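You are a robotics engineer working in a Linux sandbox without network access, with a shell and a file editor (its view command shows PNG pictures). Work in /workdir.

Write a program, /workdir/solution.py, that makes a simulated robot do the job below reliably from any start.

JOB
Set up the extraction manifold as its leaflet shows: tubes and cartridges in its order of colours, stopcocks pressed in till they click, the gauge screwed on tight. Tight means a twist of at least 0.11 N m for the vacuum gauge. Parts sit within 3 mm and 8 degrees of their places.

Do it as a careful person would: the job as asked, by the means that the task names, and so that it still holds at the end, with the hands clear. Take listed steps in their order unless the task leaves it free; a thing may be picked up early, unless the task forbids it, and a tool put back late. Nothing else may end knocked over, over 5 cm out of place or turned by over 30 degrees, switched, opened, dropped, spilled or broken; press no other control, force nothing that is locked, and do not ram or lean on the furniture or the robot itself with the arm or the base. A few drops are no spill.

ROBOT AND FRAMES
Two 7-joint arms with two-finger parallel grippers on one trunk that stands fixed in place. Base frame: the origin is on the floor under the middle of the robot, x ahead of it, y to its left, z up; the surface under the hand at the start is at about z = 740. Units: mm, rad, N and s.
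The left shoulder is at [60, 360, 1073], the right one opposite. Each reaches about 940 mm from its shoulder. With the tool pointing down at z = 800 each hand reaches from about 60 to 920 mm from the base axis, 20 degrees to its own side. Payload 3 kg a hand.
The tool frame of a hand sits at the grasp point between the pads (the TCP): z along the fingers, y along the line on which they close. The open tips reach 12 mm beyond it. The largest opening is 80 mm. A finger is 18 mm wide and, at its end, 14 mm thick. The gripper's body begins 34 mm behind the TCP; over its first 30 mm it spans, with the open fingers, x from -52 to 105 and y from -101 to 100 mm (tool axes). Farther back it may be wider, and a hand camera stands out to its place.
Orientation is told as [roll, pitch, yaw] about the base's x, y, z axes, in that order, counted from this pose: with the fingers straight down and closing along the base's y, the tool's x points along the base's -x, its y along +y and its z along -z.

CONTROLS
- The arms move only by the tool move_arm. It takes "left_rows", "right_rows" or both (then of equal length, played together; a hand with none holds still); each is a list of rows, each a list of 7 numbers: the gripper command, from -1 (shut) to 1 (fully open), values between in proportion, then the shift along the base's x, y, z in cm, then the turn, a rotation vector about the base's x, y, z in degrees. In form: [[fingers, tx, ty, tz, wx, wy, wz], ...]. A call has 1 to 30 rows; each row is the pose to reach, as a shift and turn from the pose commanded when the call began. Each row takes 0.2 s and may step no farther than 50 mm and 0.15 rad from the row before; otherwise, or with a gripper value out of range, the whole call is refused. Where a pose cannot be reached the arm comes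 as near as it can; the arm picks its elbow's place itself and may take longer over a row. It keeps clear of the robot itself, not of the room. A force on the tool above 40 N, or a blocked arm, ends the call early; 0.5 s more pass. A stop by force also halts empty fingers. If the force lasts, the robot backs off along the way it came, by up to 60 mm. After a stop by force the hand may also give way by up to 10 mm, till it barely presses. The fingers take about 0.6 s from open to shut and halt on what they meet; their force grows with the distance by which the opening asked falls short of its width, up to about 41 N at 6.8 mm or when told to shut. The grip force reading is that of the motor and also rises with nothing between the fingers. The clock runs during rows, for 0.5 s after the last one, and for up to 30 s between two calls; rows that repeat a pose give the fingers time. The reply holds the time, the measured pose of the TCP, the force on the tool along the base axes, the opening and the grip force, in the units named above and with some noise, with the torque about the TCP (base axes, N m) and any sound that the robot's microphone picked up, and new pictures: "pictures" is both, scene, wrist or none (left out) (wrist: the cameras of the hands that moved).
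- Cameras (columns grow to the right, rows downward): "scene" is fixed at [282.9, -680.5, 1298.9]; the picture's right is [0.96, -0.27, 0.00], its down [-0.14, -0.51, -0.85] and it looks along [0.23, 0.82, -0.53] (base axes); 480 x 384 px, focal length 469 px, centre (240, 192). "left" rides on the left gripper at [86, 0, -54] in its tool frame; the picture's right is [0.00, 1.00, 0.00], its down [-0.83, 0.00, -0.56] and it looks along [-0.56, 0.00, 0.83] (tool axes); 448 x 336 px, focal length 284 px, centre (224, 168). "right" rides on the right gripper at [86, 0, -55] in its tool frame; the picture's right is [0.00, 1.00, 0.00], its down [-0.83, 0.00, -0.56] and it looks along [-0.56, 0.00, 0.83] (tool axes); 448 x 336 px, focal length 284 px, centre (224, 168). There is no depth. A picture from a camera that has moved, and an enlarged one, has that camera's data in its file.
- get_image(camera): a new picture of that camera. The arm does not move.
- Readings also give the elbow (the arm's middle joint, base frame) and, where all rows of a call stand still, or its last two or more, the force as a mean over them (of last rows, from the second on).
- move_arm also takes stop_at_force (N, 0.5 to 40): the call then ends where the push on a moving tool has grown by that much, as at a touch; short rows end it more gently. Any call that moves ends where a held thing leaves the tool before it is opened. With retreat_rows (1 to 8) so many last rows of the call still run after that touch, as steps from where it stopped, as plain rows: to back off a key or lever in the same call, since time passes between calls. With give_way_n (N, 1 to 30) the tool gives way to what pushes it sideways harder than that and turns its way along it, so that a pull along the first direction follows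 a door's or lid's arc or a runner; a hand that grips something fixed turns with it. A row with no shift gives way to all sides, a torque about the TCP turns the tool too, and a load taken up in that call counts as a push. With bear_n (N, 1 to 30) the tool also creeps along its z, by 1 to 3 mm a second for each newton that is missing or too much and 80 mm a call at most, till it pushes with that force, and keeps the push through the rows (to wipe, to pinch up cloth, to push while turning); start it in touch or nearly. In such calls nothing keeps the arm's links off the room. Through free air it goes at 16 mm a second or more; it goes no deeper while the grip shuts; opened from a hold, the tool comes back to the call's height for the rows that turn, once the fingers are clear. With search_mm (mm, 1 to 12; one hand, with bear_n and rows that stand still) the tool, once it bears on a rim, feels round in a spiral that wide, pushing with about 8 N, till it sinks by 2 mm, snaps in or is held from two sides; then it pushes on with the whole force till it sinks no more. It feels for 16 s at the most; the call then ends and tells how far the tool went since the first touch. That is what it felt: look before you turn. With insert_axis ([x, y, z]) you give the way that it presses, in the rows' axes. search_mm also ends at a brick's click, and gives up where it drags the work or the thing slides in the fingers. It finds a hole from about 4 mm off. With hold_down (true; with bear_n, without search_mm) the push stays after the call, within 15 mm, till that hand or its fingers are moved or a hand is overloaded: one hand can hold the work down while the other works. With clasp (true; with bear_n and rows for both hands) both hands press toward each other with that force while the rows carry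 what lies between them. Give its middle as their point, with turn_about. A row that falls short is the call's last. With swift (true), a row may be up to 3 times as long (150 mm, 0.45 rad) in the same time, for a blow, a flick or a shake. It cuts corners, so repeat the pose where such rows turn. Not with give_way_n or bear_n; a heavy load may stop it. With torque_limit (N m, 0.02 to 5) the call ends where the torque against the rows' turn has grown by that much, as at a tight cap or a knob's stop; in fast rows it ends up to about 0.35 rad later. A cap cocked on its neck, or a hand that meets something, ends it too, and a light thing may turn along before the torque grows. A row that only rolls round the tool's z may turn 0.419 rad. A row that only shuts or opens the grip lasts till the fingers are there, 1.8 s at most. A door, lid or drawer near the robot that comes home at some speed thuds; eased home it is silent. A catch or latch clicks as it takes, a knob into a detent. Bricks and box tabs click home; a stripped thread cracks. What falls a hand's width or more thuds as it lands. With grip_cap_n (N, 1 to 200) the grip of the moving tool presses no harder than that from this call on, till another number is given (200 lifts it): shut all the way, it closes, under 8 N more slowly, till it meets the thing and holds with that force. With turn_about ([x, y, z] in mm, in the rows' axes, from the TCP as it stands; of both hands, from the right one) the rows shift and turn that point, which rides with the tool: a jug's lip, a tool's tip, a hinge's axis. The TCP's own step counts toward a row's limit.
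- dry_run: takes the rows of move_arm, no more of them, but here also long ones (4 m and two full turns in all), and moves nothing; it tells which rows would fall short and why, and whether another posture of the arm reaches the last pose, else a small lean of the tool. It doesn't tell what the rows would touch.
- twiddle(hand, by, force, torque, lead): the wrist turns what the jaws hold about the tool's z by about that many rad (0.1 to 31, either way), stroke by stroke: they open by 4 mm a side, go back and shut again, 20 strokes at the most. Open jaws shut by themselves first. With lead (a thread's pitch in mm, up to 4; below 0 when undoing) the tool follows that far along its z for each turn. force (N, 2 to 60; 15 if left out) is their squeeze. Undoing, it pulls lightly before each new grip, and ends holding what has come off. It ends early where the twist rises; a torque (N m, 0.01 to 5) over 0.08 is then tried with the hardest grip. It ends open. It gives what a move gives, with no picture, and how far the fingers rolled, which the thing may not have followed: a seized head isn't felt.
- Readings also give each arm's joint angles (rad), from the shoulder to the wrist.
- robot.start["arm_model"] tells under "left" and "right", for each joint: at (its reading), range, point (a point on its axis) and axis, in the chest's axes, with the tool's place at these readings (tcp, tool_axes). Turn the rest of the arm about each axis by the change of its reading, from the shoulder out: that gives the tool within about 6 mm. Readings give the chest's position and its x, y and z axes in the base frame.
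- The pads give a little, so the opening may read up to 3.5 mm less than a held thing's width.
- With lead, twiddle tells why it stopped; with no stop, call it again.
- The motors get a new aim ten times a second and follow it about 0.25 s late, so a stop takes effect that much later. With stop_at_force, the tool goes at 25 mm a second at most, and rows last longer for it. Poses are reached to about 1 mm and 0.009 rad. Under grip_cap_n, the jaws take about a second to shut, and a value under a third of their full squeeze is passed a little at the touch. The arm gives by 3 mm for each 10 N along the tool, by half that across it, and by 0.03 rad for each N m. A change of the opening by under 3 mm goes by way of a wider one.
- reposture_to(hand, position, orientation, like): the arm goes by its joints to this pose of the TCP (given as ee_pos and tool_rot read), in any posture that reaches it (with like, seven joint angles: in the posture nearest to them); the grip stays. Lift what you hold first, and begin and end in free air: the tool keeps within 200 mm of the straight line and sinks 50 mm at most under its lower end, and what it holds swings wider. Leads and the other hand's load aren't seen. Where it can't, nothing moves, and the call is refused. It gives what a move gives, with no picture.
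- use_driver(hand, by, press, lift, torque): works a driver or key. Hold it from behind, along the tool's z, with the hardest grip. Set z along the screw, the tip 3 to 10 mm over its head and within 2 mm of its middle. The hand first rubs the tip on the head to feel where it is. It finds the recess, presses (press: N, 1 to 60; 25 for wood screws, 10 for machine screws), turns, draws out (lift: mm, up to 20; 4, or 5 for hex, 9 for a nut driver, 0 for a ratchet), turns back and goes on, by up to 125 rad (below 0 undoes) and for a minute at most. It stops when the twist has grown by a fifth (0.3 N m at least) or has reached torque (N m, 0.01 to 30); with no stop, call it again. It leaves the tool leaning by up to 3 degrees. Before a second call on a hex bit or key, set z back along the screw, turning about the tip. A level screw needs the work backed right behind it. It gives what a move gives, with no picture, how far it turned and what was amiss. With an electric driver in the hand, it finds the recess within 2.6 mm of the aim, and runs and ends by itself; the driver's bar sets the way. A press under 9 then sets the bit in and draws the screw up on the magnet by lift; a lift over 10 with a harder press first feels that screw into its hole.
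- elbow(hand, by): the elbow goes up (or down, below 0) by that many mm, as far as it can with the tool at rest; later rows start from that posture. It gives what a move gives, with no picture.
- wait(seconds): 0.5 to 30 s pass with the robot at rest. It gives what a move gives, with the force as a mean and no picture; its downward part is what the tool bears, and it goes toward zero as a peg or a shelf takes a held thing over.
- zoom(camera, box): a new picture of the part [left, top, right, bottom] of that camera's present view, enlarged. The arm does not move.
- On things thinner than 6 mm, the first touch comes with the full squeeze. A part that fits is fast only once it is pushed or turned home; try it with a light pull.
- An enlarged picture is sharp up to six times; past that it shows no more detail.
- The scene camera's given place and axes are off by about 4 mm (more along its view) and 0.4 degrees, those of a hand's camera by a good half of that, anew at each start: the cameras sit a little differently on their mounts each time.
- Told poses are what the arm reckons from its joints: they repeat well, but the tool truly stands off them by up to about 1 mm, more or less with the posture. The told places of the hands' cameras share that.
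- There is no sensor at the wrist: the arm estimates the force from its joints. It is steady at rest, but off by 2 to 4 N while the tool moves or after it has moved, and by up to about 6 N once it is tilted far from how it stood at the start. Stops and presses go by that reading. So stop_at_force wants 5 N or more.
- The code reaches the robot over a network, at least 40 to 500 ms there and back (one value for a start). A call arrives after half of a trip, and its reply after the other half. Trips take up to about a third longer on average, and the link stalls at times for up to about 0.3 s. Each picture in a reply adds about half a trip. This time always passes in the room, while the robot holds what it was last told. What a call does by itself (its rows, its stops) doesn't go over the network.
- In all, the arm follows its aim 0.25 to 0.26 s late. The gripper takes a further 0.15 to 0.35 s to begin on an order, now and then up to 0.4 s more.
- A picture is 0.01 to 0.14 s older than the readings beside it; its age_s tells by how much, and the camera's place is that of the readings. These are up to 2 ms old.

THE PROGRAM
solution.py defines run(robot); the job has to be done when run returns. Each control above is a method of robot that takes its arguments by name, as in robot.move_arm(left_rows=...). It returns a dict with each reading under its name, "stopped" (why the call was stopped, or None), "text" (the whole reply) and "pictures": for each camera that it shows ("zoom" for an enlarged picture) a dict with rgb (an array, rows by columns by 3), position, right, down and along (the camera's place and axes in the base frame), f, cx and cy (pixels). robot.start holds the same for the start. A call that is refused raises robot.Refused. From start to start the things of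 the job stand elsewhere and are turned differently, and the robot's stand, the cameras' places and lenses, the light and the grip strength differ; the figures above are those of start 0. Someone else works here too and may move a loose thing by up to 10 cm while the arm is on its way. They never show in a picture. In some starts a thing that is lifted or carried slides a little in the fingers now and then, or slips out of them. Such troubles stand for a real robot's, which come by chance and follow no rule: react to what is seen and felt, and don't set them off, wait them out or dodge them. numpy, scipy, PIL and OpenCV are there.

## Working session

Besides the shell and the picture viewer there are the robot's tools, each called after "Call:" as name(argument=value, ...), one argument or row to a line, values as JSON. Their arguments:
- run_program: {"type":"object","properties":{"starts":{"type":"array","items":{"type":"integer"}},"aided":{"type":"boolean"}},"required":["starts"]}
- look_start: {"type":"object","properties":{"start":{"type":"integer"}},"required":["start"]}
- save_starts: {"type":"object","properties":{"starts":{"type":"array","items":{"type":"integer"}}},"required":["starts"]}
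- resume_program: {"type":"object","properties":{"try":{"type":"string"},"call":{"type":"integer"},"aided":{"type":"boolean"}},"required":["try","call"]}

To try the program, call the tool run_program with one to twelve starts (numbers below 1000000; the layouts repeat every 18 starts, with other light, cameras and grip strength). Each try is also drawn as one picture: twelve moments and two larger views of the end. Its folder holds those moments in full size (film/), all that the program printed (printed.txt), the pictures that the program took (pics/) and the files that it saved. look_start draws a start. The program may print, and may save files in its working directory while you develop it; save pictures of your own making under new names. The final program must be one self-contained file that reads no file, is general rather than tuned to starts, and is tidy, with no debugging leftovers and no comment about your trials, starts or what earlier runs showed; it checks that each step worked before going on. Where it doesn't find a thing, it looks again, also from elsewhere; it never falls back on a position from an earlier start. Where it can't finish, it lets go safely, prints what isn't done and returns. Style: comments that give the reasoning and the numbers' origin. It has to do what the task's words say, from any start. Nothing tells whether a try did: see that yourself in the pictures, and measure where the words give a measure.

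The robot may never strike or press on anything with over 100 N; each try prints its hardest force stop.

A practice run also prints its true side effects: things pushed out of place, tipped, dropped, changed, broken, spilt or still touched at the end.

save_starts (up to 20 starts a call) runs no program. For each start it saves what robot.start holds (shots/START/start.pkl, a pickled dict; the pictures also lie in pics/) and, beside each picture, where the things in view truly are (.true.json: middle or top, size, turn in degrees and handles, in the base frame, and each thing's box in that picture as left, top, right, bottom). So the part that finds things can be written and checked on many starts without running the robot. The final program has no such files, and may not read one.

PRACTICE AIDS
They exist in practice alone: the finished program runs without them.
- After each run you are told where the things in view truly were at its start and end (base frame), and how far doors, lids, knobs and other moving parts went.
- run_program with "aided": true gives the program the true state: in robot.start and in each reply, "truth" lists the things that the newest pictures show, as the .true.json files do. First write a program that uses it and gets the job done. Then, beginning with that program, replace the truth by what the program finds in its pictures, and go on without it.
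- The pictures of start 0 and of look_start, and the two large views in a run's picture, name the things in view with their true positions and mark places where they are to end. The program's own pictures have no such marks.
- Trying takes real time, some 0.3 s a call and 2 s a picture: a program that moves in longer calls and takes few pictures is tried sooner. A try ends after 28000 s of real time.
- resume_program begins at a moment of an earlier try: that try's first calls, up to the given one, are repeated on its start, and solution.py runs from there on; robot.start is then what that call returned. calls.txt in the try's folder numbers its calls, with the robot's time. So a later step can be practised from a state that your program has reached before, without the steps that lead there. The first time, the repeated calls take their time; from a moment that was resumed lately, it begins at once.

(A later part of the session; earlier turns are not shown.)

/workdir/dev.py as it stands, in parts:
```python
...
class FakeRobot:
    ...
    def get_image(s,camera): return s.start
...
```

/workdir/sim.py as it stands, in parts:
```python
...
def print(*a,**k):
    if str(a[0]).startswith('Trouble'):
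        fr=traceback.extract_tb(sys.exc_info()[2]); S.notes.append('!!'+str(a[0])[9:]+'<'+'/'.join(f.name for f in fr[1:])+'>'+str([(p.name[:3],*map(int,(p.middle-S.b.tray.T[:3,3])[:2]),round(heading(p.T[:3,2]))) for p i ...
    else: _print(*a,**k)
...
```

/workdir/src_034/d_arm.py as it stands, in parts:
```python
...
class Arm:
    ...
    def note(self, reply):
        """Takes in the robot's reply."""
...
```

```bash
cd /workdir && cat src/a_geometry.py src/b_fitting.py
```

```text
import itertools
import re

import cv2
import numpy as np
from scipy.ndimage import maximum_filter1d
from scipy.spatial.transform import Rotation

# --------------------------------------------------------------------------------------------------
# Geometry. A pose is a 4 x 4 matrix; lengths are in mm, angles in degrees unless a name says rad.
# --------------------------------------------------------------------------------------------------

X, Y, Z = np.eye(3)
DOWN = np.diag([-1.0, 1.0, -1.0])       # the tool's axes when roll, pitch and yaw read zero


def unit(v):
    v = np.asarray(v, float)
    return v / np.maximum(np.linalg.norm(v, axis=-1, keepdims=True), 1e-12)


def about(axis, degrees):
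    return Rotation.from_rotvec(unit(axis) * np.radians(degrees)).as_matrix()


def rotvec(R):
    return Rotation.from_matrix(R).as_rotvec()


def pose(p=(0, 0, 0), R=None):
    T = np.eye(4)
    T[:3, 3] = p
    if R is not None:
        T[:3, :3] = R
    return T


def inverse(T):
    return pose(-T[:3, :3].T @ T[:3, 3], T[:3, :3].T)


def carry(T, points):
    return np.asarray(points, float) @ T[:3, :3].T + T[:3, 3]


def shifted(T, shift):
    return pose(T[:3, 3] + shift, T[:3, :3])


def apart(A, B):
    """How far two poses are from each other, in mm; a degree counts as 2 mm."""
    turn = np.degrees(np.linalg.norm(rotvec(A[:3, :3] @ B[:3, :3].T)))
    return max(np.linalg.norm(A[:3, 3] - B[:3, 3]), 2 * turn)


def axes(z, x):
    """Right-handed axes with this z, and with x as near to the given one as can be."""
    z = unit(z)
    y = unit(np.cross(z, x))
    return np.column_stack([np.cross(y, z), y, z])


def heading(v):
    return np.degrees(np.arctan2(v[1], v[0]))


def angle(a, b):
    return np.degrees(np.arccos(np.clip(unit(a) @ unit(b), -1, 1)))


def wrapped(degrees, period=360):
    return (degrees + period / 2) % period - period / 2


class Solid:
    """A box, or (if round) a cylinder along its own z."""

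    def __init__(self, T, half, round_=False):
        self.T, self.half, self.round = T, np.asarray(half, float), round_

    def at(self, T):
        return Solid(T @ self.T, self.half, self.round)

    def distance(self, points):
        """Signed distance of the points from the surface."""
        q = np.abs((points - self.T[:3, 3]) @ self.T[:3, :3])
        if self.round:
            d = np.stack([np.hypot(q[..., 0], q[..., 1]) - self.half[0], q[..., 2] - self.half[2]], -1)
        else:
            d = q - self.half
        return np.sqrt((np.maximum(d, 0) ** 2).sum(-1)) + np.minimum(d.max(-1), 0)

    def grown(self, margin):
        return Solid(self.T, np.maximum(self.half + margin, 0.01), self.round)

    def span(self, starts, ways):
        """At which multiples of their ways lines enter and leave the solid; a miss leaves first."""
        o, d = (starts - self.T[:3, 3]) @ self.T[:3, :3], ways @ self.T[:3, :3]
        d = np.where(np.abs(d) < 1e-6, 1e-6, d)
        a, b = (-self.half - o) / d, (self.half - o) / d
        enter, leave = np.minimum(a, b).max(-1), np.maximum(a, b).min(-1)
        if self.round:
            dd, od, oo = ((u[..., :2] * v[..., :2]).sum(-1) for u, v in ((d, d), (o, d), (o, o)))
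            root = np.sqrt(np.maximum(od ** 2 - dd * (oo - self.half[0] ** 2), 0))
            enter, leave = np.maximum(enter, (-od - root) / dd), np.minimum(leave, (-od + root) / dd)
        return enter, leave

    def hides(self, eye, points):
        enter, leave = self.span(eye, points - eye)
        return (enter < leave) & (enter < 1) & (leave > 0)

    def skin(self, step):
        """Points on the surface, at most `step` apart."""
        ticks = [np.linspace(-h, h, int(np.ceil(2 * h / step)) + 1) for h in self.half]
        if self.round:
            r = self.half[0]
            t = np.linspace(0, 2 * np.pi, max(8, int(np.ceil(2 * np.pi * r / step))), endpoint=False)
            points = [(r * np.cos(a), r * np.sin(a), z) for a in t for z in ticks[2]]
            points += [(0, 0, -self.half[2]), (0, 0, self.half[2])]
        else:
            points = np.array(list(itertools.product(*ticks)))
            points = points[(np.abs(points) > self.half - 1e-6).any(1)]
        return carry(self.T, points)


def box(x, y, z):
    """The box that spans these three ranges."""
    spans = np.array([x, y, z], float)
    return Solid(pose(spans.mean(1)), np.abs(spans[:, 1] - spans[:, 0]) / 2)


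def rod(start, end, radius):
    start, end = np.asarray(start, float), np.asarray(end, float)
    way = unit(end - start)
    R = axes(way, X if abs(way[0]) < 0.9 else Y)
    return Solid(pose((start + end) / 2, R), (radius, radius, np.linalg.norm(end - start) / 2), True)


def riding(poses, points):
    """The same points carried by each of the poses: poses by points by 3."""
    return points @ poses[:, :3, :3].transpose(0, 2, 1) + poses[:, None, :3, 3]


class Relief:
    """How high the solids stand over each square mm of the table.

    The hand comes down on things from straight above, so whatever is over the relief is also free
    all the way up.
    """
    CORNER, SIZE = np.array([0, -1000]), np.array([1200, 2000])

    def __init__(self, solids, floor):
        self.heights = np.full(self.SIZE, floor, np.float32)
        for solid in solids:
            corners = carry(solid.T, solid.half * list(itertools.product((-1, 1), repeat=3)))
            (x0, y0), (x1, y1) = self.cells(corners.min(0)), self.cells(corners.max(0)) + 1
            grid = np.moveaxis(np.mgrid[x0:x1, y0:y1, :1], 0, -1)[:, :, 0] + (*self.CORNER + 0.5, 0)
            enter, leave = solid.span(grid, Z)
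            patch = self.heights[x0:x1, y0:y1]
            np.maximum(patch, np.where(enter < leave, leave, floor), out=patch)

    def cells(self, points):
        return np.clip((points[..., :2] - self.CORNER).astype(int), 0, self.SIZE - 1)

    def under(self, points):
        cells = self.cells(points)
        return self.heights[cells[..., 0], cells[..., 1]]

    def rise(self, poses, points):
        """How far each pose would have to rise for the points that ride on it to be clear."""
        poses = np.reshape(poses, (-1, 4, 4))
        lots = (riding(poses[k:k + 200], points) for k in range(0, len(poses), 200))
        return np.concatenate([np.zeros(0)] + [(self.under(lot) - lot[..., 2]).max(1) for lot in lots])

# --------------------------------------------------------------------------------------------------
# Pictures, and fitting a shape's outline to them
# --------------------------------------------------------------------------------------------------

# What changes across an edge, as weights on (brightness, red against green, yellow against blue)
# for the inner side against the outer one. ANY takes a change of whatever kind.
BRIGHT, DARK, ANY = (1, 0, 0), (-1, 0, 0), (0, 0, 0)


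def sample(image, pixels):
    """The image at these (column, row) places; pixel centres lie at halves."""
    if not pixels.size:
        return np.zeros(pixels.shape[:-1] + image.shape[2:], image.dtype)
    where = np.ascontiguousarray(np.clip(pixels, -9, 1e4).reshape(-1, pixels.shape[-2], 2) - 0.5, np.float32)
    values = cv2.remap(image, where, None, cv2.INTER_LINEAR, borderMode=cv2.BORDER_REPLICATE)
    return values.reshape(pixels.shape[:-1] + image.shape[2:])


def tones(rgb):
    """Brightness and two colour differences of white-balanced pixels (white is 1).

    The differences are divided by the brightness, so that shade does not change them; the 0.15
    keeps the grain of dark pixels from counting as colour.
    """
    r, g, b = np.moveaxis(rgb, -1, 0)
    light = (r + g + b) / 3
    return np.stack([light, (r - g) / (light + 0.15), ((r + g) / 2 - b) / (light + 0.15)], -1)


def contrast(fall, change):
    """How strongly these falls of the tones show the expected change."""
    fall = fall * np.float32((1.0, 0.8, 0.8))           # the colour differences are the grainier
    return np.where(change.any(-1), (fall * np.float32(change)).sum(-1), np.sqrt((fall * fall).sum(-1)))


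class View:
    """A picture with its camera's pose (axes: right, down, along), less what the fingers cover."""

    def __init__(self, picture, camera, white, covers=()):
        self.rgb, self.camera, self.eye = picture['rgb'], camera, camera[:3, 3]
        self.f, self.centre = picture['f'], np.array([picture['cx'], picture['cy']])
        self.tones = tones(cv2.GaussianBlur(self.rgb.astype(np.float32), (0, 0), 0.8) / np.float32(white))
        self.clear = np.zeros(self.rgb.shape[:2], np.uint8)
        self.clear[4:-4, 4:-4] = 1
        for solid in covers:
            corners = np.clip(self.pixels(solid.skin(1000)), -2e4, 2e4).astype(np.int32)
            cv2.fillConvexPoly(self.clear, cv2.convexHull(corners), 0)

    def depth(self, points):
        return (points - self.eye) @ self.camera[:3, 2]

    def pixels(self, points):
        q = (np.asarray(points, float) - self.eye) @ self.camera[:3, :3]
        return self.centre + self.f * q[..., :2] / np.maximum(q[..., 2:], 1e-3)

    def point(self, pixels, height):
        """Where the pixels' lines of sight come down to that height."""
        sight = (np.asarray(pixels) - self.centre) / self.f @ self.camera[:3, :2].T + self.camera[:3, 2]
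        return self.eye + sight * (height - self.eye[2]) / np.minimum(sight[..., 2:], -1e-3)

    def scale(self, height):
        """How many mm a pixel covers at that height."""
        return np.linalg.norm(self.point(self.centre, height) - self.eye) / self.f

    def shows(self, points, screens=()):
        """Which points are in the picture, and hidden neither by the fingers nor by the screens."""
        points = np.asarray(points, float)
        seen = sample(self.clear, self.pixels(points)) > 0
        for solid in screens:
            if seen.any():
                seen[seen] = ~solid.hides(self.eye, points[seen])
        return seen

    def at(self, points):
        return sample(self.tones, self.pixels(points))

    def across(self, points, tangents, inward):
        """The directions in the picture along edges, and across them from the inside out."""
        start = self.pixels(points)
        along = unit(self.pixels(points + 0.1 * tangents) - start)
        normal = along[:, ::-1] * (1, -1)
        side = (normal * (self.pixels(points + 0.1 * inward) - start)).sum(1, keepdims=True)
        return along, np.where(side > 0, -normal, normal)


class Shape:
    """A thing's solids, and those of its edges that show well in a picture."""

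    def __init__(self):
        self.solids, self.marks, self.boxes, self.barrels = [], [], [], []

    def line(self, start, end, inward, change, face=(0, 0, 0), step=2.0):
        """A straight edge; if it lies on a face, that face's normal tells from where it is seen."""
        start, end = np.asarray(start, float), np.asarray(end, float)
        n = max(3, int(np.linalg.norm(end - start) / step))
        for t in (np.arange(n) + 0.5) / n:
            self.marks.append([start + t * (end - start), unit(end - start), inward, change, face])

    def polygon(self, corners, change, face=Z, step=2.0):
        """The sides of a convex patch on a face."""
        corners = np.asarray(corners, float)
        for start, end in zip(corners, np.roll(corners, -1, 0)):
            inward = unit(np.cross(face, end - start))
            self.line(start, end, inward * np.sign(inward @ (corners.mean(0) - start)), change, face, step)

    def circle(self, centre, radius, change, count=24):
        """A circle on a face that looks along z."""
        for t in np.arange(count) * 2 * np.pi / count:
            out = np.array([np.cos(t), np.sin(t), 0])
            self.marks.append([centre + radius * out, np.cross(Z, out), -out, change, Z])

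    def band(self, z, radius, inward, change, count=32):
        """The border of a band of colour round a barrel; `inward` is +1 if the band lies above it."""
        for t in np.arange(count) * 2 * np.pi / count:
            out = np.array([np.cos(t), np.sin(t), 0])
            self.marks.append([z * Z + radius * out, np.cross(Z, out), inward * Z, change, out])

    def block(self, solid, change, bevel=0.0, step=2.0):
        self.solids.append(solid)
        self.boxes.append((solid, change, bevel, step))

    def barrel(self, low, high, radius, change, ends=(True, True), step=1.5):
        """A cylinder along z; `ends` tells whether its low and its high rim belong to its outline."""
        self.solids.append(rod(low * Z, high * Z, radius))
        self.barrels.append((low, high, radius, change, ends, step))

    def outline(self, eye):
        """Points, tangents, inward directions and changes of the edges that are seen from the eye."""
        parts = []

        def add(points, tangents, inward, change):
            parts.append(np.stack(np.broadcast_arrays(points, tangents, inward, np.array(change, float)), 1))

        if self.marks:
            marks = np.array(self.marks, float)
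            facing = (unit(eye - marks[:, 0]) * marks[:, 4]).sum(1)
            parts.append(marks[(facing > 0.25) | ~marks[:, 4].any(1), :4])
        for solid, change, bevel, step in self.boxes:
            R, half, e = solid.T[:3, :3], solid.half, carry(inverse(solid.T), eye)
            for k, s, t in itertools.product(range(3), (-1, 1), (-1, 1)):
                i, j = (k + 1) % 3, (k + 2) % 3
                if (s * e[i] > half[i]) != (t * e[j] > half[j]):        # one face shows, one does not
                    along, corner = np.eye(3)[k], np.zeros(3)
                    corner[i], corner[j] = s * (half[i] - bevel), t * (half[j] - bevel)
                    out = unit(np.cross(along, e - corner))
                    out *= np.sign(out @ corner)
                    reach = half[k] - bevel - 0.5
                    ticks = np.linspace(-reach, reach, max(3, int(2 * reach / step)))[:, None]
                    add(carry(solid.T, corner + bevel * out + ticks * along), R @ along, -R @ out, change)
        for low, high, radius, change, ends, step in self.barrels:
            off = np.hypot(eye[0], eye[1])
            if off > 1.2 * radius:
                ticks = np.linspace(low + 0.7, high - 0.7, max(3, int((high - low) / step)))[:, None]
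                for side in (-1, 1):
                    t = np.arctan2(eye[1], eye[0]) + side * np.arccos(radius / off)
                    out = np.array([np.cos(t), np.sin(t), 0])
                    add(radius * out + ticks * Z, Z, -out, change)
            t = np.linspace(0, 2 * np.pi, max(12, int(2 * np.pi * radius / step * 1.3)), endpoint=False)
            out = np.column_stack([np.cos(t), np.sin(t), 0 * t])
            for z, sign, used in ((low, -1, ends[0]), (high, 1, ends[1])):
                rim = radius * out + z * Z
                sight = unit(eye - rim)
                wall = (sight * out).sum(1)
                keep = ((wall > 0) != (sign * sight[:, 2] > 0)) & (np.abs(wall) > 0.12) & used
                add(rim[keep], np.cross(Z, out[keep]), -out[keep] - sign * Z, change)
        edges = np.concatenate(parts)
        for solid in self.solids:
            edges = edges[~solid.grown(-0.35).hides(eye, edges[:, 0])]      # shrunk, to spare its own outline
        return edges


class Trace:
    """The steps in a picture that lie across a shape's edges, within `reach` mm of each edge point."""

    def __init__(self, shape, T, view, reach, screens=()):
        edges = shape.outline(carry(inverse(T), view.eye))
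        edges = edges[view.shows(carry(T, edges[:, 0]), screens)]
        self.view, self.local = view, edges[:, 0]
        if not len(edges):
            return
        points, R = carry(T, self.local), T[:3, :3]
        self.start, self.scale = view.pixels(points), view.depth(points) / view.f       # mm a pixel
        along, self.normal = view.across(points, edges[:, 1] @ R.T, edges[:, 2] @ R.T)
        half = int(np.clip(reach / np.median(self.scale), 3, 70)) + 2
        steps = np.arange(-half, half + 1.0)
        ray = self.start[:, None] + steps[:, None] * self.normal[:, None]
        profile = sum(sample(view.tones, ray + k * along[:, None]) for k in (-2, -1, 0, 1, 2)) / 5
        strength = contrast(profile[:, :-2] - profile[:, 2:], edges[:, None, 3])
        before, here, after = strength[:, :-2], strength[:, 1:-1], strength[:, 2:]
        bend = np.minimum(before - 2 * here + after, -1e-6)
        self.offset = (steps[2:-2] + np.clip((before - after) / (2 * bend), -0.5, 0.5)) * self.scale[:, None]
        # A step of a twentieth of white counts half: grain stays well below it.
        self.weight = np.where((here >= before) & (here > after) & (here > 0),
                               here ** 2 / (here ** 2 + 0.05 ** 2), 0)

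    def moved(self, points):
        """How far these places of the edge points lie from where they were traced, across the edge."""
        return ((self.view.pixels(points) - self.start) * self.normal).sum(-1) * self.scale

    def pull(self, moved, width):
        """For each point, how far off the likeliest step is, and how much it counts."""
        gap = self.offset - moved[:, None]
        width = np.maximum(width, 0.7 * self.scale)[:, None]
        w = self.weight * np.exp(-0.5 * (gap / width) ** 2)
        total = w.sum(1)
        return (w * gap).sum(1) / (total + 1e-9), total / (total + 0.3), w.max(1)


def nudged(T, step, pivot):
    """The pose shifted by step[:3] and turned about the pivot by the rotation vector step[3:] (deg)."""
    R = Rotation.from_rotvec(np.radians(step[3:])).as_matrix()
    return pose(pivot + R @ (T[:3, 3] - pivot) + step[:3], R @ T[:3, :3])


def fit(shape, guess, views, reach, spread, basis=np.eye(3), screens=(), pivot=(0, 0, 0), rounds=3):
    """The pose near the guess at which the shape's edges lie on steps in the pictures.

    `spread` tells how far the guess may be off along and about the columns of `basis`, turning about
    the shape's point `pivot`. Each edge point is drawn to the steps near it, and "near" shrinks from
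    `reach` to a fifth of a mm. Returns the pose and the share of edge points that found a step.
    """
    frame_ = np.kron(np.eye(2), basis) * np.asarray(spread, float)
    pivot = carry(guess, pivot)
    T, state, share = guess, np.zeros(6), 0.0
    for round_ in range(rounds):
        near = max(reach / 2.5 ** round_, 0.6)
        traces = [t for t in (Trace(shape, T, v, near, screens) for v in views) if len(t.local)]
        if sum(len(t.local) for t in traces) < 8:
            return T, 0.0
        for width in np.geomspace(near / 2, max(near / 8, 0.2), 7):
            probes = [nudged(guess, frame_ @ (state + 1e-3 * e), pivot) for e in np.eye(6)]
            normal, drive, found = np.eye(6), -state, []
            for trace in traces:
                moved = trace.moved(carry(T, trace.local))
                slope = np.array([trace.moved(carry(P, trace.local)) - moved for P in probes]).T / 1e-3
                gap, weight, best = trace.pull(moved, width)
                # Neighbouring points share their errors, so each counts as if it were 0.5 mm off.
                weight = weight / (0.5 ** 2 + trace.scale ** 2)
                normal, drive = normal + (slope.T * weight) @ slope, drive + slope.T @ (weight * gap)
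                found.append(best)
            state = state + np.linalg.solve(normal, drive)
            T = nudged(guess, frame_ @ state, pivot)
        share = float(np.concatenate(found).mean())
    return T, share


def search(shape, guesses, views, span, step):
    """Each guess, shifted to its best place on a grid that reaches `span` along x, y and z, as (score, pose)
    and the best first.

    The score, up to 1, tells how many of the shape's edge points have the right change of tone
    between one step inside and one step outside of them.
    """
    ticks = [np.arange(-(s // step), s // step + 1) * step for s in span]
    shifts = np.stack(np.meshgrid(*ticks), -1).reshape(-1, 3)

    def scores(T, places, most):
        total, seen = np.zeros(len(places)), np.full(len(places), 1e-9)
        for view in views:
            edges = shape.outline(carry(inverse(T), view.eye))
            if not len(edges):
                continue
            edges = edges[np.linspace(0, len(edges) - 1, most).astype(int)]
            points = carry(T, edges[:, 0])
            normal = view.across(points, edges[:, 1] @ T[:3, :3].T, edges[:, 2] @ T[:3, :3].T)[1]
            normal *= np.maximum(0.8 * step * view.f / view.depth(points), 1.2)[:, None]
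            pixels = view.pixels(places[:, None] + points)
            fall = contrast(sample(view.tones, pixels - normal) - sample(view.tones, pixels + normal), edges[:, 3])
            clear = sample(view.clear, pixels)
            total += (clear * fall / (np.abs(fall) + 0.1)).mean(1)
            seen += clear.mean(1)
        return total / np.maximum(seen, 0.8)

    found = []
    for T in guesses:
        # A first pass with few edge points leaves only the promising places for the full count.
        places = shifts[np.argsort(-scores(T, shifts, 40))[:150]] if len(shifts) > 300 else shifts
        score = scores(T, places, 160)
        found.append((score.max(), shifted(T, places[score.argmax()])))
    return sorted(found, key=lambda hit: -hit[0])
```

```bash
cd /workdir && sed -n 130,150p runs/034_start84/calls.txt | cut -c1-330; ls runs/034_start84 | head -50; sed -n 120,200p devlog.py; cat tmp/x33.py; grep -n "stopcock\|cartridge" runs/034_start84/log.txt | head -20 | cut -c1-200
```

```text
130 262.9 s move_arm
131 263.8 s move_arm
132 268.3 s move_arm
133 268.4 s zoom
134 288.8 s move_arm
135 293.8 s move_arm
136 296.6 s move_arm
137 299.4 s move_arm
138 300.9 s move_arm
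139 302.0 s move_arm
140 303.6 s move_arm
141 305.0 s move_arm
142 305.8 s move_arm
143 311.1 s move_arm
144 311.3 s zoom
145 312.8 s move_arm
146 335.1 s move_arm
147 337.9 s move_arm
148 340.6 s move_arm
149 342.0 s move_arm
150 346.0 s move_arm
calls.txt
film
film.png
log.txt
pics
printed.txt
solution.py
state0022.pkl
state0042.pkl
state0061.pkl
state0078.pkl
state0097.pkl
state0114.pkl
state0132.pkl
state0262.pkl
state0303.pkl
state0352.pkl
v0004_measure.pkl
v0013_locate.pkl
v0014_locate.pkl
v0015_locate.pkl
v0016_locate.pkl
v0017_locate.pkl
v0018_locate.pkl
v0019_locate.pkl
v0023_locate.pkl
v0025_measure.pkl
v0028_measure.pkl
v0034_grip.pkl
v0036_grip.pkl
v0043_measure.pkl
v0047_measure.pkl
v0053_grip.pkl
v0055_grip.pkl
v0062_measure.pkl
v0064_measure.pkl
v0070_grip.pkl
v0072_grip.pkl
v0079_measure.pkl
v0082_measure.pkl
v0088_grip.pkl
v0091_grip.pkl
v0098_measure.pkl
v0100_measure.pkl
v0106_grip.pkl
v0108_grip.pkl
v0115_measure.pkl
v0118_measure.pkl
v0124_grip.pkl
v0126_grip.pkl
@wrap(Hands,'drag')
def _(f,self,place):
    log('DRAG to',(place-self.bench.home)[:2,3].round()); f(self,place)
@wrap(Job,'do')
def _(f,self):
    try: f(self)
    except Exception: log(_tb.format_exc()); raise
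@wrap(Hands,'press')
def _(f,self,top):
    log('PRESS',top.round()); return f(self,top)
@wrap(Job,'review')
def _(f,self):
    log('REVIEW'); return f(self)
@wrap(Job,'__init__')
def _(f,self,robot):
    if D.state:
        r=robot.get_image(camera='left'); robot.start=dict(robot.start,pictures={'left':r['pictures']['left'],'right':robot.get_image(camera='right')['pictures']['right']})
    f(self,robot); self.done={}; D.bench=self.bench; D.arms=self.mover.arms
    if D.state:
        s=_pickle.loads(_b64.b64decode(D.state))[0]; b=self.bench
        for t,x in zip(_things(b),s['things']): t.T,t.last,t.placed=x
        b.order,b.home,self.hands.seed,self.done=s['order'],s['home'],s['seed'],s['done']; b.berth=b.home; D.calls+=s['calls']; D.done=set(self.done)
        for a,x in zip(self.mover.arms,s['arms']):
            a.mount,a.white,a.opening=x[:3]; a.clicks=x[4]
            if x[3]: self.mover.parked.add(a)
        self.eyes.survey=lambda:None
_run=run
def run(robot):
    try: _run(Spy(robot))
    except Exception: log(_tb.format_exc()); print(_tb.format_exc()[-700:])
    print(f'robot {D.t:.0f}s cpu {_time.process_time()-D.t0:.0f}s calls {D.calls} pics {D.pics}')
def do(self):
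    b=self.bench; b.gauge.T=pose((489,588,740)); b.stand_tank(b.home@pose(220*Y)); m=self.mover; L,R=m.arms
    m.parked.clear(); m.park(L); m.park(R)
    note=R.note
    def n(r):
        note(r); log(R.tool[:3,3].round(1),R.tool[:3,2].round(2),R.joints.round(2),r['right_contact_force'],R.gap,[l[:200] for l in r['text'].split('\n') if l.startswith('right hand')],r['stopped'])
    R.note=n
    log('goal',(b.home@PIPE_HOLD)[:3,3]); self.hands.drag(b.home)
    self.hands.drag(b.home@pose(-70*Y)); self.hands.drag(b.home)
Job.do=do
5:[13 42s]   locate red cartridge [0.6, 0.31] True p [ 614. -142.  752.] at [ 611. -145.  755.] tilt 89 ERR [1.2 2.  0.3] ttilt 88
6:[14 42s]   locate yellow cartridge [0.67, 0.34] True p [ 469. -391.  752.] at [ 455. -395.  748.] tilt 86 ERR [ 1.1  2.2 -0.7] ttilt 88
7:[15 42s]   locate green cartridge [0.66, 0.53, 0.64, 0.26, 0.67, 0.25] True p [343. -97. 752.] at [ 365. -100.  752.] tilt 97 ERR [1.5 0.7 3.2] ttilt 96
8:[16 42s]   locate blue cartridge [0.71, 0.4] True p [ 555. -454.  752.] at [ 555. -453.  749.] tilt 90 ERR [0.3 2.1 0.1] ttilt 88
9:[17 42s]   locate stopcock [0.46, 0.23] True p [ 416. -130.  752.] at [ 421. -124.  752.] tilt 90 ERR [ 0.6  2.8 -0.1] ttilt 90
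10:[18 42s]   locate stopcock [0.44, 0.22] True p [ 374. -325.  752.] at [ 378. -326.  746.] tilt 91 ERR [ 1.1  1.7 -0.3] ttilt 90
11:[19 42s]   locate stopcock [0.44, 0.18] True p [ 508. -376.  752.] at [ 511. -370.  746.] tilt 90 ERR [0.7 1.8 0. ] ttilt 90
12:[23 57s]   locate stopcock [0.42, 0.22] True p [684. -62. 752.] at [681. -69. 752.] tilt 89 ERR [-0.1 -0.9  0.4] ttilt 90
71:[133 268s] STEP press_stopcock 29.0 state132 cpu 52 pics 40
81:[160 361s] SHIFT stopcock
82:[160 361s] PICK stopcock
84:[163 371s]   locate stopcock [0.51, 0.26] True p [675. -72. 753.] at [680. -67. 752.] tilt 90 ERR [-0.9  0.3  0.1] ttilt 90
85:[163 371s]   grasp stopcock right cost 1.7 toolz [-0.  0. -1.] w 34 axis [ 1. -0. -0.] at [-11.8   0.    6.7]
87:[170 392s]   lower stopcock off [ 0.5  0.1 -0.1] right p[ 678.8 -411.5  754.4] z[ 0.  0. -1.] F[1.6, 0.4, 0.8] gap 22.9 gf 26.0
88:[175 399s]   locate stopcock [0.43, 0.18] True p [ 684. -411.  748.] at [ 679. -406.  746.] tilt 90 ERR [0.  0.8 0.3] ttilt 90
89:[175 399s] SHIFT red cartridge
90:[175 399s] PICK red cartridge
91:[177 412s]   locate red cartridge [0.67, 0.35] True p [ 621. -139.  755.] at [ 611. -146.  755.] tilt 89 ERR [ 0.5  0.1 -0.2] ttilt 88
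92:[177 412s]   grasp red cartridge right cost 2.2 toolz [-0.34 -0.19 -0.92] w 26 axis [-0.92  0.   -0.4 ] at [27.6  0.  22.2]
94:[185 435s]   lower red cartridge off [ 0.2 -0.1 -0. ] right p[ 644.3 -487.2  761.2] z[ 0.02  0.4  -0.92] F[0.9, 0.4, 0.9] gap 13.9 gf 26.2
```

```bash
cd /workdir && for s in 84 85 86 87 88 89 90 91 92 93 94 95; do echo "== $s"; grep -E "DRAG|dragged|passed its limit" runs/034_start$s/log.txt | cut -c1-170; done; cat build.sh
```

```text
== 84
[133 268s] DRAG to [  1. 220.]
[139 302s]      ! move_arm ['stopped in row 3 (right hand): the force on the tool passed its limit at 40 N (the readings are from after the']
[139 302s]   dragged right p[ 601.  -107.6  814.1] z[-0.    0.62 -0.78] F[2.7, -0.7, 0.1] gap 11.8 gf 26.0
[145 313s] DRAG to [  1. 220.]
[154 350s]   dragged right p[600.7 111.6 815.1] z[ 0.01  0.63 -0.78] F[1.0, -0.3, 1.2] gap 11.8 gf 25.8
[190 442s] DRAG to [0. 0.]
[198 466s]   dragged right p[ 599.8 -109.1  816.2] z[-0.01  0.63 -0.77] F[-0.2, 1.3, 3.8] gap 11.8 gf 26.0
== 85
[152 354s] DRAG to [ -1. 220.]
[163 401s]   dragged right p[700.  211.5 813.8] z[ 0.    0.62 -0.78] F[6.4, 2.7, -2.9] gap 11.8 gf 41.4
[188 476s] DRAG to [0. 0.]
[198 507s]   dragged right p[700.2  -9.2 813.9] z[-0.01  0.63 -0.77] F[-1.9, -1.3, -0.5] gap 11.8 gf 40.8
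== 86
[155 355s] DRAG to [ -1. 220.]
[160 381s]      ! move_arm ['stopped in row 3 (right hand): the force on the tool passed its limit at 40 N (the readings are from after the']
[160 381s]   dragged right p[501.    6.8 813.6] z[ 0.    0.62 -0.78] F[1.3, 8.3, -1.7] gap 11.8 gf 30.3
[166 392s] DRAG to [ -1. 220.]
[175 426s]   dragged right p[500.1 212.8 814.1] z[ 0.01  0.63 -0.78] F[-0.7, 0.2, -0.7] gap 11.8 gf 29.7
[198 490s] DRAG to [0. 0.]
[205 509s]   dragged right p[500.4  -8.3 814.3] z[-0.01  0.63 -0.78] F[1.1, 0.6, -0.4] gap 11.8 gf 29.8
[253 619s] DRAG to [ -1. 220.]
[263 662s]   dragged right p[501.3 211.1 814.5] z[ 0.    0.63 -0.78] F[3.5, -1.0, 2.0] gap 11.8 gf 30.2
[282 709s] DRAG to [0. 0.]
[290 730s]   dragged right p[499.8  -8.7 814.2] z[-0.    0.63 -0.78] F[-1.6, -1.3, 0.3] gap 11.8 gf 29.7
== 87
== 88
[137 283s] DRAG to [ -0. 220.]
[149 333s]   dragged right p[499.  113.  813.8] z[-0.    0.62 -0.78] F[1.9, -2.6, -0.3] gap 11.7 gf 42.0
[171 387s] DRAG to [0. 0.]
[181 417s]   dragged right p[ 499.6 -109.4  814.4] z[-0.01  0.63 -0.78] F[-1.2, -4.8, -0.7] gap 11.7 gf 42.8
== 89
[137 289s] DRAG to [ -4. 220.]
[147 330s]   dragged right p[497.9 112.5 813.3] z[-0.    0.62 -0.78] F[-2.7, -0.6, -1.1] gap 11.9 gf 26.2
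[168 384s] DRAG to [0. 0.]
[178 411s]   dragged right p[ 501.7 -110.5  815.4] z[-0.01  0.63 -0.78] F[-4.1, -3.3, 7.1] gap 11.9 gf 25.6
== 90
== 91
[448 1064s] DRAG to [ -0. 220.]
[456 1089s]   dragged right p[550.  210.6 813.8] z[ 0.    0.63 -0.78] F[2.7, 0.7, 0.6] gap 11.7 gf 43.4
[475 1140s] DRAG to [0. 0.]
[484 1161s]   dragged right p[549.1 -10.  813.5] z[-0.01  0.63 -0.77] F[-1.1, 2.1, -0.2] gap 11.7 gf 43.3
== 92
[145 310s] DRAG to [ -1. 220.]
[155 352s]   dragged right p[550.  210.9 812.6] z[ 0.    0.63 -0.78] F[-0.2, 0.9, -9.0] gap 11.9 gf 33.1
[206 498s] DRAG to [0. 0.]
[216 526s]   dragged right p[551.9 -11.8 814. ] z[-0.01  0.63 -0.78] F[-5.0, -4.0, -1.7] gap 11.9 gf 32.7
== 93
== 94
[135 269s] DRAG to [ -3. 220.]
[145 315s]   dragged right p[647.  261.7 813.8] z[-0.    0.62 -0.78] F[-0.6, 5.3, 1.2] gap 11.8 gf 40.9
[196 483s] DRAG to [0. 0.]
[206 516s]   dragged right p[649.8  39.3 814. ] z[-0.03  0.63 -0.78] F[2.6, 1.9, 0.3] gap 11.8 gf 41.7
== 95
[134 287s] DRAG to [  1. 220.]
[143 345s]   dragged right p[502.4 260.  813.4] z[ 0.01  0.62 -0.78] F[2.5, -1.3, -0.3] gap 11.8 gf 31.6
[182 462s] DRAG to [0. 0.]
[191 491s]   dragged right p[500.8  40.4 815. ] z[-0.    0.63 -0.78] F[-6.1, 2.2, 1.2] gap 11.8 gf 32.1
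#!/bin/bash
# build.sh: clean program. build.sh dev [state.pkl|-] ['extra python']: with logging, optionally resuming from a saved state
cd /workdir
cat src/*.py > solution.py
if [ -n "$1" ]; then
  cat devlog.py >> solution.py
  if [ -n "$2" ] && [ "$2" != "-" ]; then echo "D.state='$(base64 -w0 $2)'" >> solution.py; fi
  if [ -n "$3" ]; then if [ -f "$3" ]; then cat "$3" >> solution.py; else echo "$3" >> solution.py; fi; fi
fi
python -c "import ast;ast.parse(open('solution.py').read())" && wc -l solution.py
```

```bash
cd /workdir && cat > tmp/x35.py <<'EOF'
def run(robot):
    R=Arm.__new__(Arm); R.robot=robot; R.name='right'; R.load=None; R.clicks=0; R.opening=0; R.note(robot.start)
    def tr():
        r=robot.get_image(camera='scene')
        return [(t['name'][:12],t['centre'],t['tilt']) for t in r['truth'] if 'tray' in t['name'] or 'tank' in t['name']]
    print(R.tool[:3,3],R.reply['right_contact_force'],R.reply['right_moment'],R.gap,tr())
    for k in range(8):
        r=robot.move_arm(right_rows=[[-1,0,0.3,0,0,0,0]]*3); R.note(r)
        print(k,R.tool[:3,3].round(1),r['right_contact_force'],r['right_moment'],R.gap,r['stopped'],tr() if k%2 else '')
EOF
./build.sh dev - tmp/x35.py
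```

```text
2398 solution.py
```

Call:
resume_program(
  try="runs/034_start84",
  call=138,
  aided=true,
)

```text
start 84: the program ran to its end; ended at 312 s after 13 calls; force stops 0; side effects: spe tank is still touched; picture: runs/035_start84/film.png
truly, at the start (base frame, mm): tube carrier middle [510.0, 238.0, 802.0], turned -90.0 degrees; manifold lid middle [635.0, 238.0, 767.0], turned -90.0 degrees; collection tube middle [660.0, -274.0, 796.0], turned -90.0 degrees; extraction cartridge middle [610.0, -147.0, 755.0], turned 116.0 degrees; collection tube middle [660.0, -189.0, 796.0], turned -92.0 degrees; extraction cartridge middle [454.0, -397.0, 749.0], turned -75.0 degrees; collection tube middle [660.0, -316.0, 796.0], turned -90.0 degrees; extraction cartridge middle [364.0, -101.0, 749.0], turned -112.0 degrees; collection tube middle [660.0, -232.0, 796.0], turned -90.0 degrees; extraction cartridge middle [555.0, -455.0, 749.0], turned 14.0 degrees; stopcock middle [681.0, -68.0, 752.0], turned -111.0 degrees; stopcock middle [510.0, -372.0, 746.0], turned 79.0 degrees; stopcock middle [377.0, -328.0, 746.0], turned 3.0 degrees; stopcock middle [420.0, -127.0, 752.0], turned 59.0 degrees; vacuum gauge middle [429.0, 170.0, 762.0], turned 127.0 degrees; manifold tank middle [600.0, -21.0, 812.0], turned -90.0 degrees
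truly, at the end (base frame, mm): tube carrier middle [602.0, 20.0, 813.0], turned -90.0 degrees; manifold lid middle [602.0, 21.0, 893.0], turned -90.0 degrees; collection tube middle [602.0, 89.0, 811.0], turned -87.0 degrees; extraction cartridge middle [610.0, -146.0, 755.0], turned 116.0 degrees; collection tube middle [602.0, 50.0, 811.0], turned -92.0 degrees; extraction cartridge middle [454.0, -397.0, 749.0], turned -75.0 degrees; collection tube middle [602.0, -8.0, 811.0], turned 76.0 degrees; extraction cartridge middle [364.0, -101.0, 749.0], turned -111.0 degrees; collection tube middle [602.0, -49.0, 811.0], turned -87.0 degrees; extraction cartridge middle [555.0, -455.0, 749.0], turned 14.0 degrees; stopcock middle [681.0, -67.0, 752.0], turned -111.0 degrees; stopcock middle [510.0, -372.0, 746.0], turned 79.0 degrees; stopcock middle [377.0, -328.0, 746.0], turned 3.0 degrees; stopcock middle [420.0, -126.0, 752.0], turned 59.0 degrees; vacuum gauge middle [429.0, 171.0, 762.0], turned 127.0 degrees; manifold kit tray middle [555.0, 1.0, 758.0], turned -90.0 degrees
[ 600.1 -109.3  813.9] [-0.7, 0.3, 1.5] [0.14, 0.2, 0.1] 11.8 [('manifold kit', [555.0, 0.0, 758.0], 0)]
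0 [ 600.1 -109.3  813.9] [0.3, -3.0, 1.1] [0.04, 0.08, 0.34] 11.8 None 
1 [ 600.1 -109.3  813.9] [-1.4, -10.1, 1.8] [0.0, 0.25, 0.32] 11.8 None [('manifold kit', [555.0, 0.0, 758.0], 0)]
2 [ 600.2 -109.2  813.9] [-4.3, -15.2, 2.4] [0.02, 0.24, 0.26] 11.8 None 
3 [ 601.3 -107.8  813.7] [-2.8, -17.9, 1.7] [-0.03, 0.2, 0.35] 11.8 None [('manifold kit', [555.0, 0.0, 758.0], 0)]
4 [ 601.3 -105.2  813.9] [-1.1, -18.3, 1.9] [-0.06, 0.19, 0.36] 11.8 None 
5 [ 601.8 -102.6  813.8] [1.2, -17.5, 0.4] [-0.05, 0.14, 0.3] 11.8 None [('manifold kit', [555.0, 0.0, 758.0], 0)]
6 [601.5 -98.9 813.3] [0.2, -16.6, -0.4] [0.14, 0.18, 0.29] 11.8 None 
7 [601.4 -92.9 813.5] [0.1, -11.6, 0.4] [-0.01, 0.21, 0.11] 11.8 None [('manifold kit', [555.0, 1.0, 758.0], 0)]
```

```bash
cd /workdir && cat > tmp/x35.py <<'EOF'
def run(robot):
    R=Arm.__new__(Arm); R.robot=robot; R.name='right'; R.load=None; R.clicks=0; R.opening=0; R.note(robot.start)
    def tr():
        r=robot.get_image(camera='scene')
        return [(t['name'][:12],t['centre'],t['tilt']) for t in r['truth'] if 'tray' in t['name'] or 'tank' in t['name']]
    def do(rows,t=False):
        r=robot.move_arm(right_rows=[[-1,x/10,y/10,z/10,0,0,0] for x,y,z in rows]); R.note(r)
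        print(R.tool[:3,3].round(1),R.tool[:3,2].round(3),r['right_contact_force'],r['right_moment'],R.gap,r['stopped'],tr() if t else '')
    for k in range(3): do([(0,0,2)]*3)
    for s in (1,-1,1,-1):
        do([(0,s*220*k/16,0) for k in range(1,17)]+[(0,s*220,0)]*2,True)
EOF
./build.sh dev - tmp/x35.py
```

```text
2400 solution.py
```

Call:
resume_program(
  try="runs/034_start84",
  call=138,
  aided=true,
)

```text
start 84: the program ran to its end; ended at 322 s after 11 calls; force stops 0; side effects: spe tank is still touched; picture: runs/036_start84/film.png
truly, at the start (base frame, mm): tube carrier middle [510.0, 238.0, 802.0], turned -90.0 degrees; manifold lid middle [635.0, 238.0, 767.0], turned -90.0 degrees; collection tube middle [660.0, -274.0, 796.0], turned -90.0 degrees; extraction cartridge middle [610.0, -147.0, 755.0], turned 116.0 degrees; collection tube middle [660.0, -189.0, 796.0], turned -92.0 degrees; extraction cartridge middle [454.0, -397.0, 749.0], turned -75.0 degrees; collection tube middle [660.0, -316.0, 796.0], turned -90.0 degrees; extraction cartridge middle [364.0, -101.0, 749.0], turned -112.0 degrees; collection tube middle [660.0, -232.0, 796.0], turned -90.0 degrees; extraction cartridge middle [555.0, -455.0, 749.0], turned 14.0 degrees; stopcock middle [681.0, -68.0, 752.0], turned -111.0 degrees; stopcock middle [510.0, -372.0, 746.0], turned 79.0 degrees; stopcock middle [377.0, -328.0, 746.0], turned 3.0 degrees; stopcock middle [420.0, -127.0, 752.0], turned 59.0 degrees; vacuum gauge middle [429.0, 170.0, 762.0], turned 127.0 degrees; manifold tank middle [600.0, -21.0, 812.0], turned -90.0 degrees
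truly, at the end (base frame, mm): tube carrier middle [601.0, 7.0, 814.0], turned -90.0 degrees; manifold lid middle [601.0, 9.0, 894.0], turned -90.0 degrees; collection tube middle [601.0, 77.0, 811.0], turned -87.0 degrees; extraction cartridge middle [610.0, -148.0, 755.0], turned 116.0 degrees; collection tube middle [601.0, 37.0, 812.0], turned -92.0 degrees; extraction cartridge middle [454.0, -397.0, 749.0], turned -75.0 degrees; collection tube middle [601.0, -21.0, 812.0], turned 76.0 degrees; extraction cartridge middle [363.0, -102.0, 749.0], turned -112.0 degrees; collection tube middle [600.0, -62.0, 813.0], turned -87.0 degrees; extraction cartridge middle [555.0, -455.0, 749.0], turned 14.0 degrees; stopcock middle [681.0, -69.0, 752.0], turned -111.0 degrees; stopcock middle [510.0, -372.0, 746.0], turned 79.0 degrees; stopcock middle [377.0, -328.0, 746.0], turned 3.0 degrees; stopcock middle [420.0, -128.0, 752.0], turned 59.0 degrees; vacuum gauge middle [429.0, 169.0, 762.0], turned 127.0 degrees; manifold kit tray middle [555.0, -1.0, 758.0], turned -90.0 degrees
[ 600.  -109.3  813.9] [-0.    0.63 -0.78] [3.6, 2.4, -4.4] [0.18, 0.16, 0.25] 11.8 None 
[ 600.5 -109.1  814.8] [-0.    0.63 -0.78] [-0.3, 0.2, -9.2] [-0.02, 0.12, 0.23] 11.8 None 
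[ 600.4 -108.4  817.2] [ 0.    0.63 -0.78] [1.4, 2.3, -10.4] [0.01, 0.2, 0.15] 11.8 None 
[603.  104.1 819. ] [ 0.01  0.63 -0.78] [1.9, -10.7, -5.3] [-0.02, 0.12, 0.13] 11.8 None [('manifold tan', [604.0, 192.0, 815.0], 1)]
[ 599.9 -109.1  820.1] [-0.    0.63 -0.77] [1.0, 3.8, -9.4] [-0.01, 0.34, 0.21] 11.8 None [('manifold kit', [555.0, -1.0, 758.0], 0)]
[603.3 103.3 821.5] [ 0.01  0.63 -0.78] [0.8, -8.3, -5.6] [-0.11, 0.05, 0.08] 11.8 None [('manifold tan', [604.0, 193.0, 815.0], 1)]
[ 600.  -110.3  820.1] [-0.    0.63 -0.78] [0.2, -1.3, -9.2] [0.15, 0.06, 0.3] 11.8 None [('manifold kit', [555.0, -1.0, 758.0], 0)]
```

```bash
cd /workdir && sed -i 's/for k in range(3): do/for k in range(0): do/; s/for s in (1,-1,1,-1)/for s in (1,-1)/' tmp/x35.py && ./build.sh dev - tmp/x35.py
```

```text
2400 solution.py
```

Call:
resume_program(
  try="runs/034_start84",
  call=138,
  aided=true,
)

```text
start 84: the program ran to its end; ended at 310 s after 4 calls; force stops 0; side effects: spe tank is still touched; picture: runs/037_start84/film.png
truly, at the start (base frame, mm): tube carrier middle [510.0, 238.0, 802.0], turned -90.0 degrees; manifold lid middle [635.0, 238.0, 767.0], turned -90.0 degrees; collection tube middle [660.0, -274.0, 796.0], turned -90.0 degrees; extraction cartridge middle [610.0, -147.0, 755.0], turned 116.0 degrees; collection tube middle [660.0, -189.0, 796.0], turned -92.0 degrees; extraction cartridge middle [454.0, -397.0, 749.0], turned -75.0 degrees; collection tube middle [660.0, -316.0, 796.0], turned -90.0 degrees; extraction cartridge middle [364.0, -101.0, 749.0], turned -112.0 degrees; collection tube middle [660.0, -232.0, 796.0], turned -90.0 degrees; extraction cartridge middle [555.0, -455.0, 749.0], turned 14.0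 degrees; stopcock middle [681.0, -68.0, 752.0], turned -111.0 degrees; stopcock middle [510.0, -372.0, 746.0], turned 79.0 degrees; stopcock middle [377.0, -328.0, 746.0], turned 3.0 degrees; stopcock middle [420.0, -127.0, 752.0], turned 59.0 degrees; vacuum gauge middle [429.0, 170.0, 762.0], turned 127.0 degrees; manifold tank middle [600.0, -21.0, 812.0], turned -90.0 degrees
truly, at the end (base frame, mm): tube carrier middle [600.0, 19.0, 813.0], turned -89.0 degrees; manifold lid middle [599.0, 17.0, 893.0], turned -89.0 degrees; collection tube middle [599.0, 89.0, 811.0], turned -85.0 degrees; extraction cartridge middle [610.0, -159.0, 755.0], turned 115.0 degrees; collection tube middle [599.0, 49.0, 811.0], turned -92.0 degrees; extraction cartridge middle [454.0, -397.0, 749.0], turned -75.0 degrees; collection tube middle [600.0, -9.0, 811.0], turned 76.0 degrees; extraction cartridge middle [362.0, -104.0, 749.0], turned -118.0 degrees; collection tube middle [600.0, -50.0, 811.0], turned -87.0 degrees; extraction cartridge middle [555.0, -455.0, 749.0], turned 14.0 degrees; stopcock middle [680.0, -79.0, 752.0], turned -111.0 degrees; stopcock middle [511.0, -375.0, 746.0], turned 84.0 degrees; stopcock middle [377.0, -328.0, 746.0], turned 3.0 degrees; stopcock middle [419.0, -138.0, 752.0], turned 59.0 degrees; vacuum gauge middle [428.0, 157.0, 762.0], turned 127.0 degrees; manifold kit tray middle [554.0, -12.0, 758.0], turned -90.0 degrees
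[604.  100.8 813.9] [ 0.01  0.62 -0.78] [3.7, -15.1, 2.0] [-0.01, 0.41, 0.03] 11.8 None [('manifold tan', [605.0, 189.0, 812.0], 0)]
[ 599.1 -102.3  815. ] [-0.    0.63 -0.77] [1.7, 15.4, 1.7] [0.11, -0.08, 0.29] 11.8 None [('manifold kit', [554.0, -12.0, 758.0], 0)]
```

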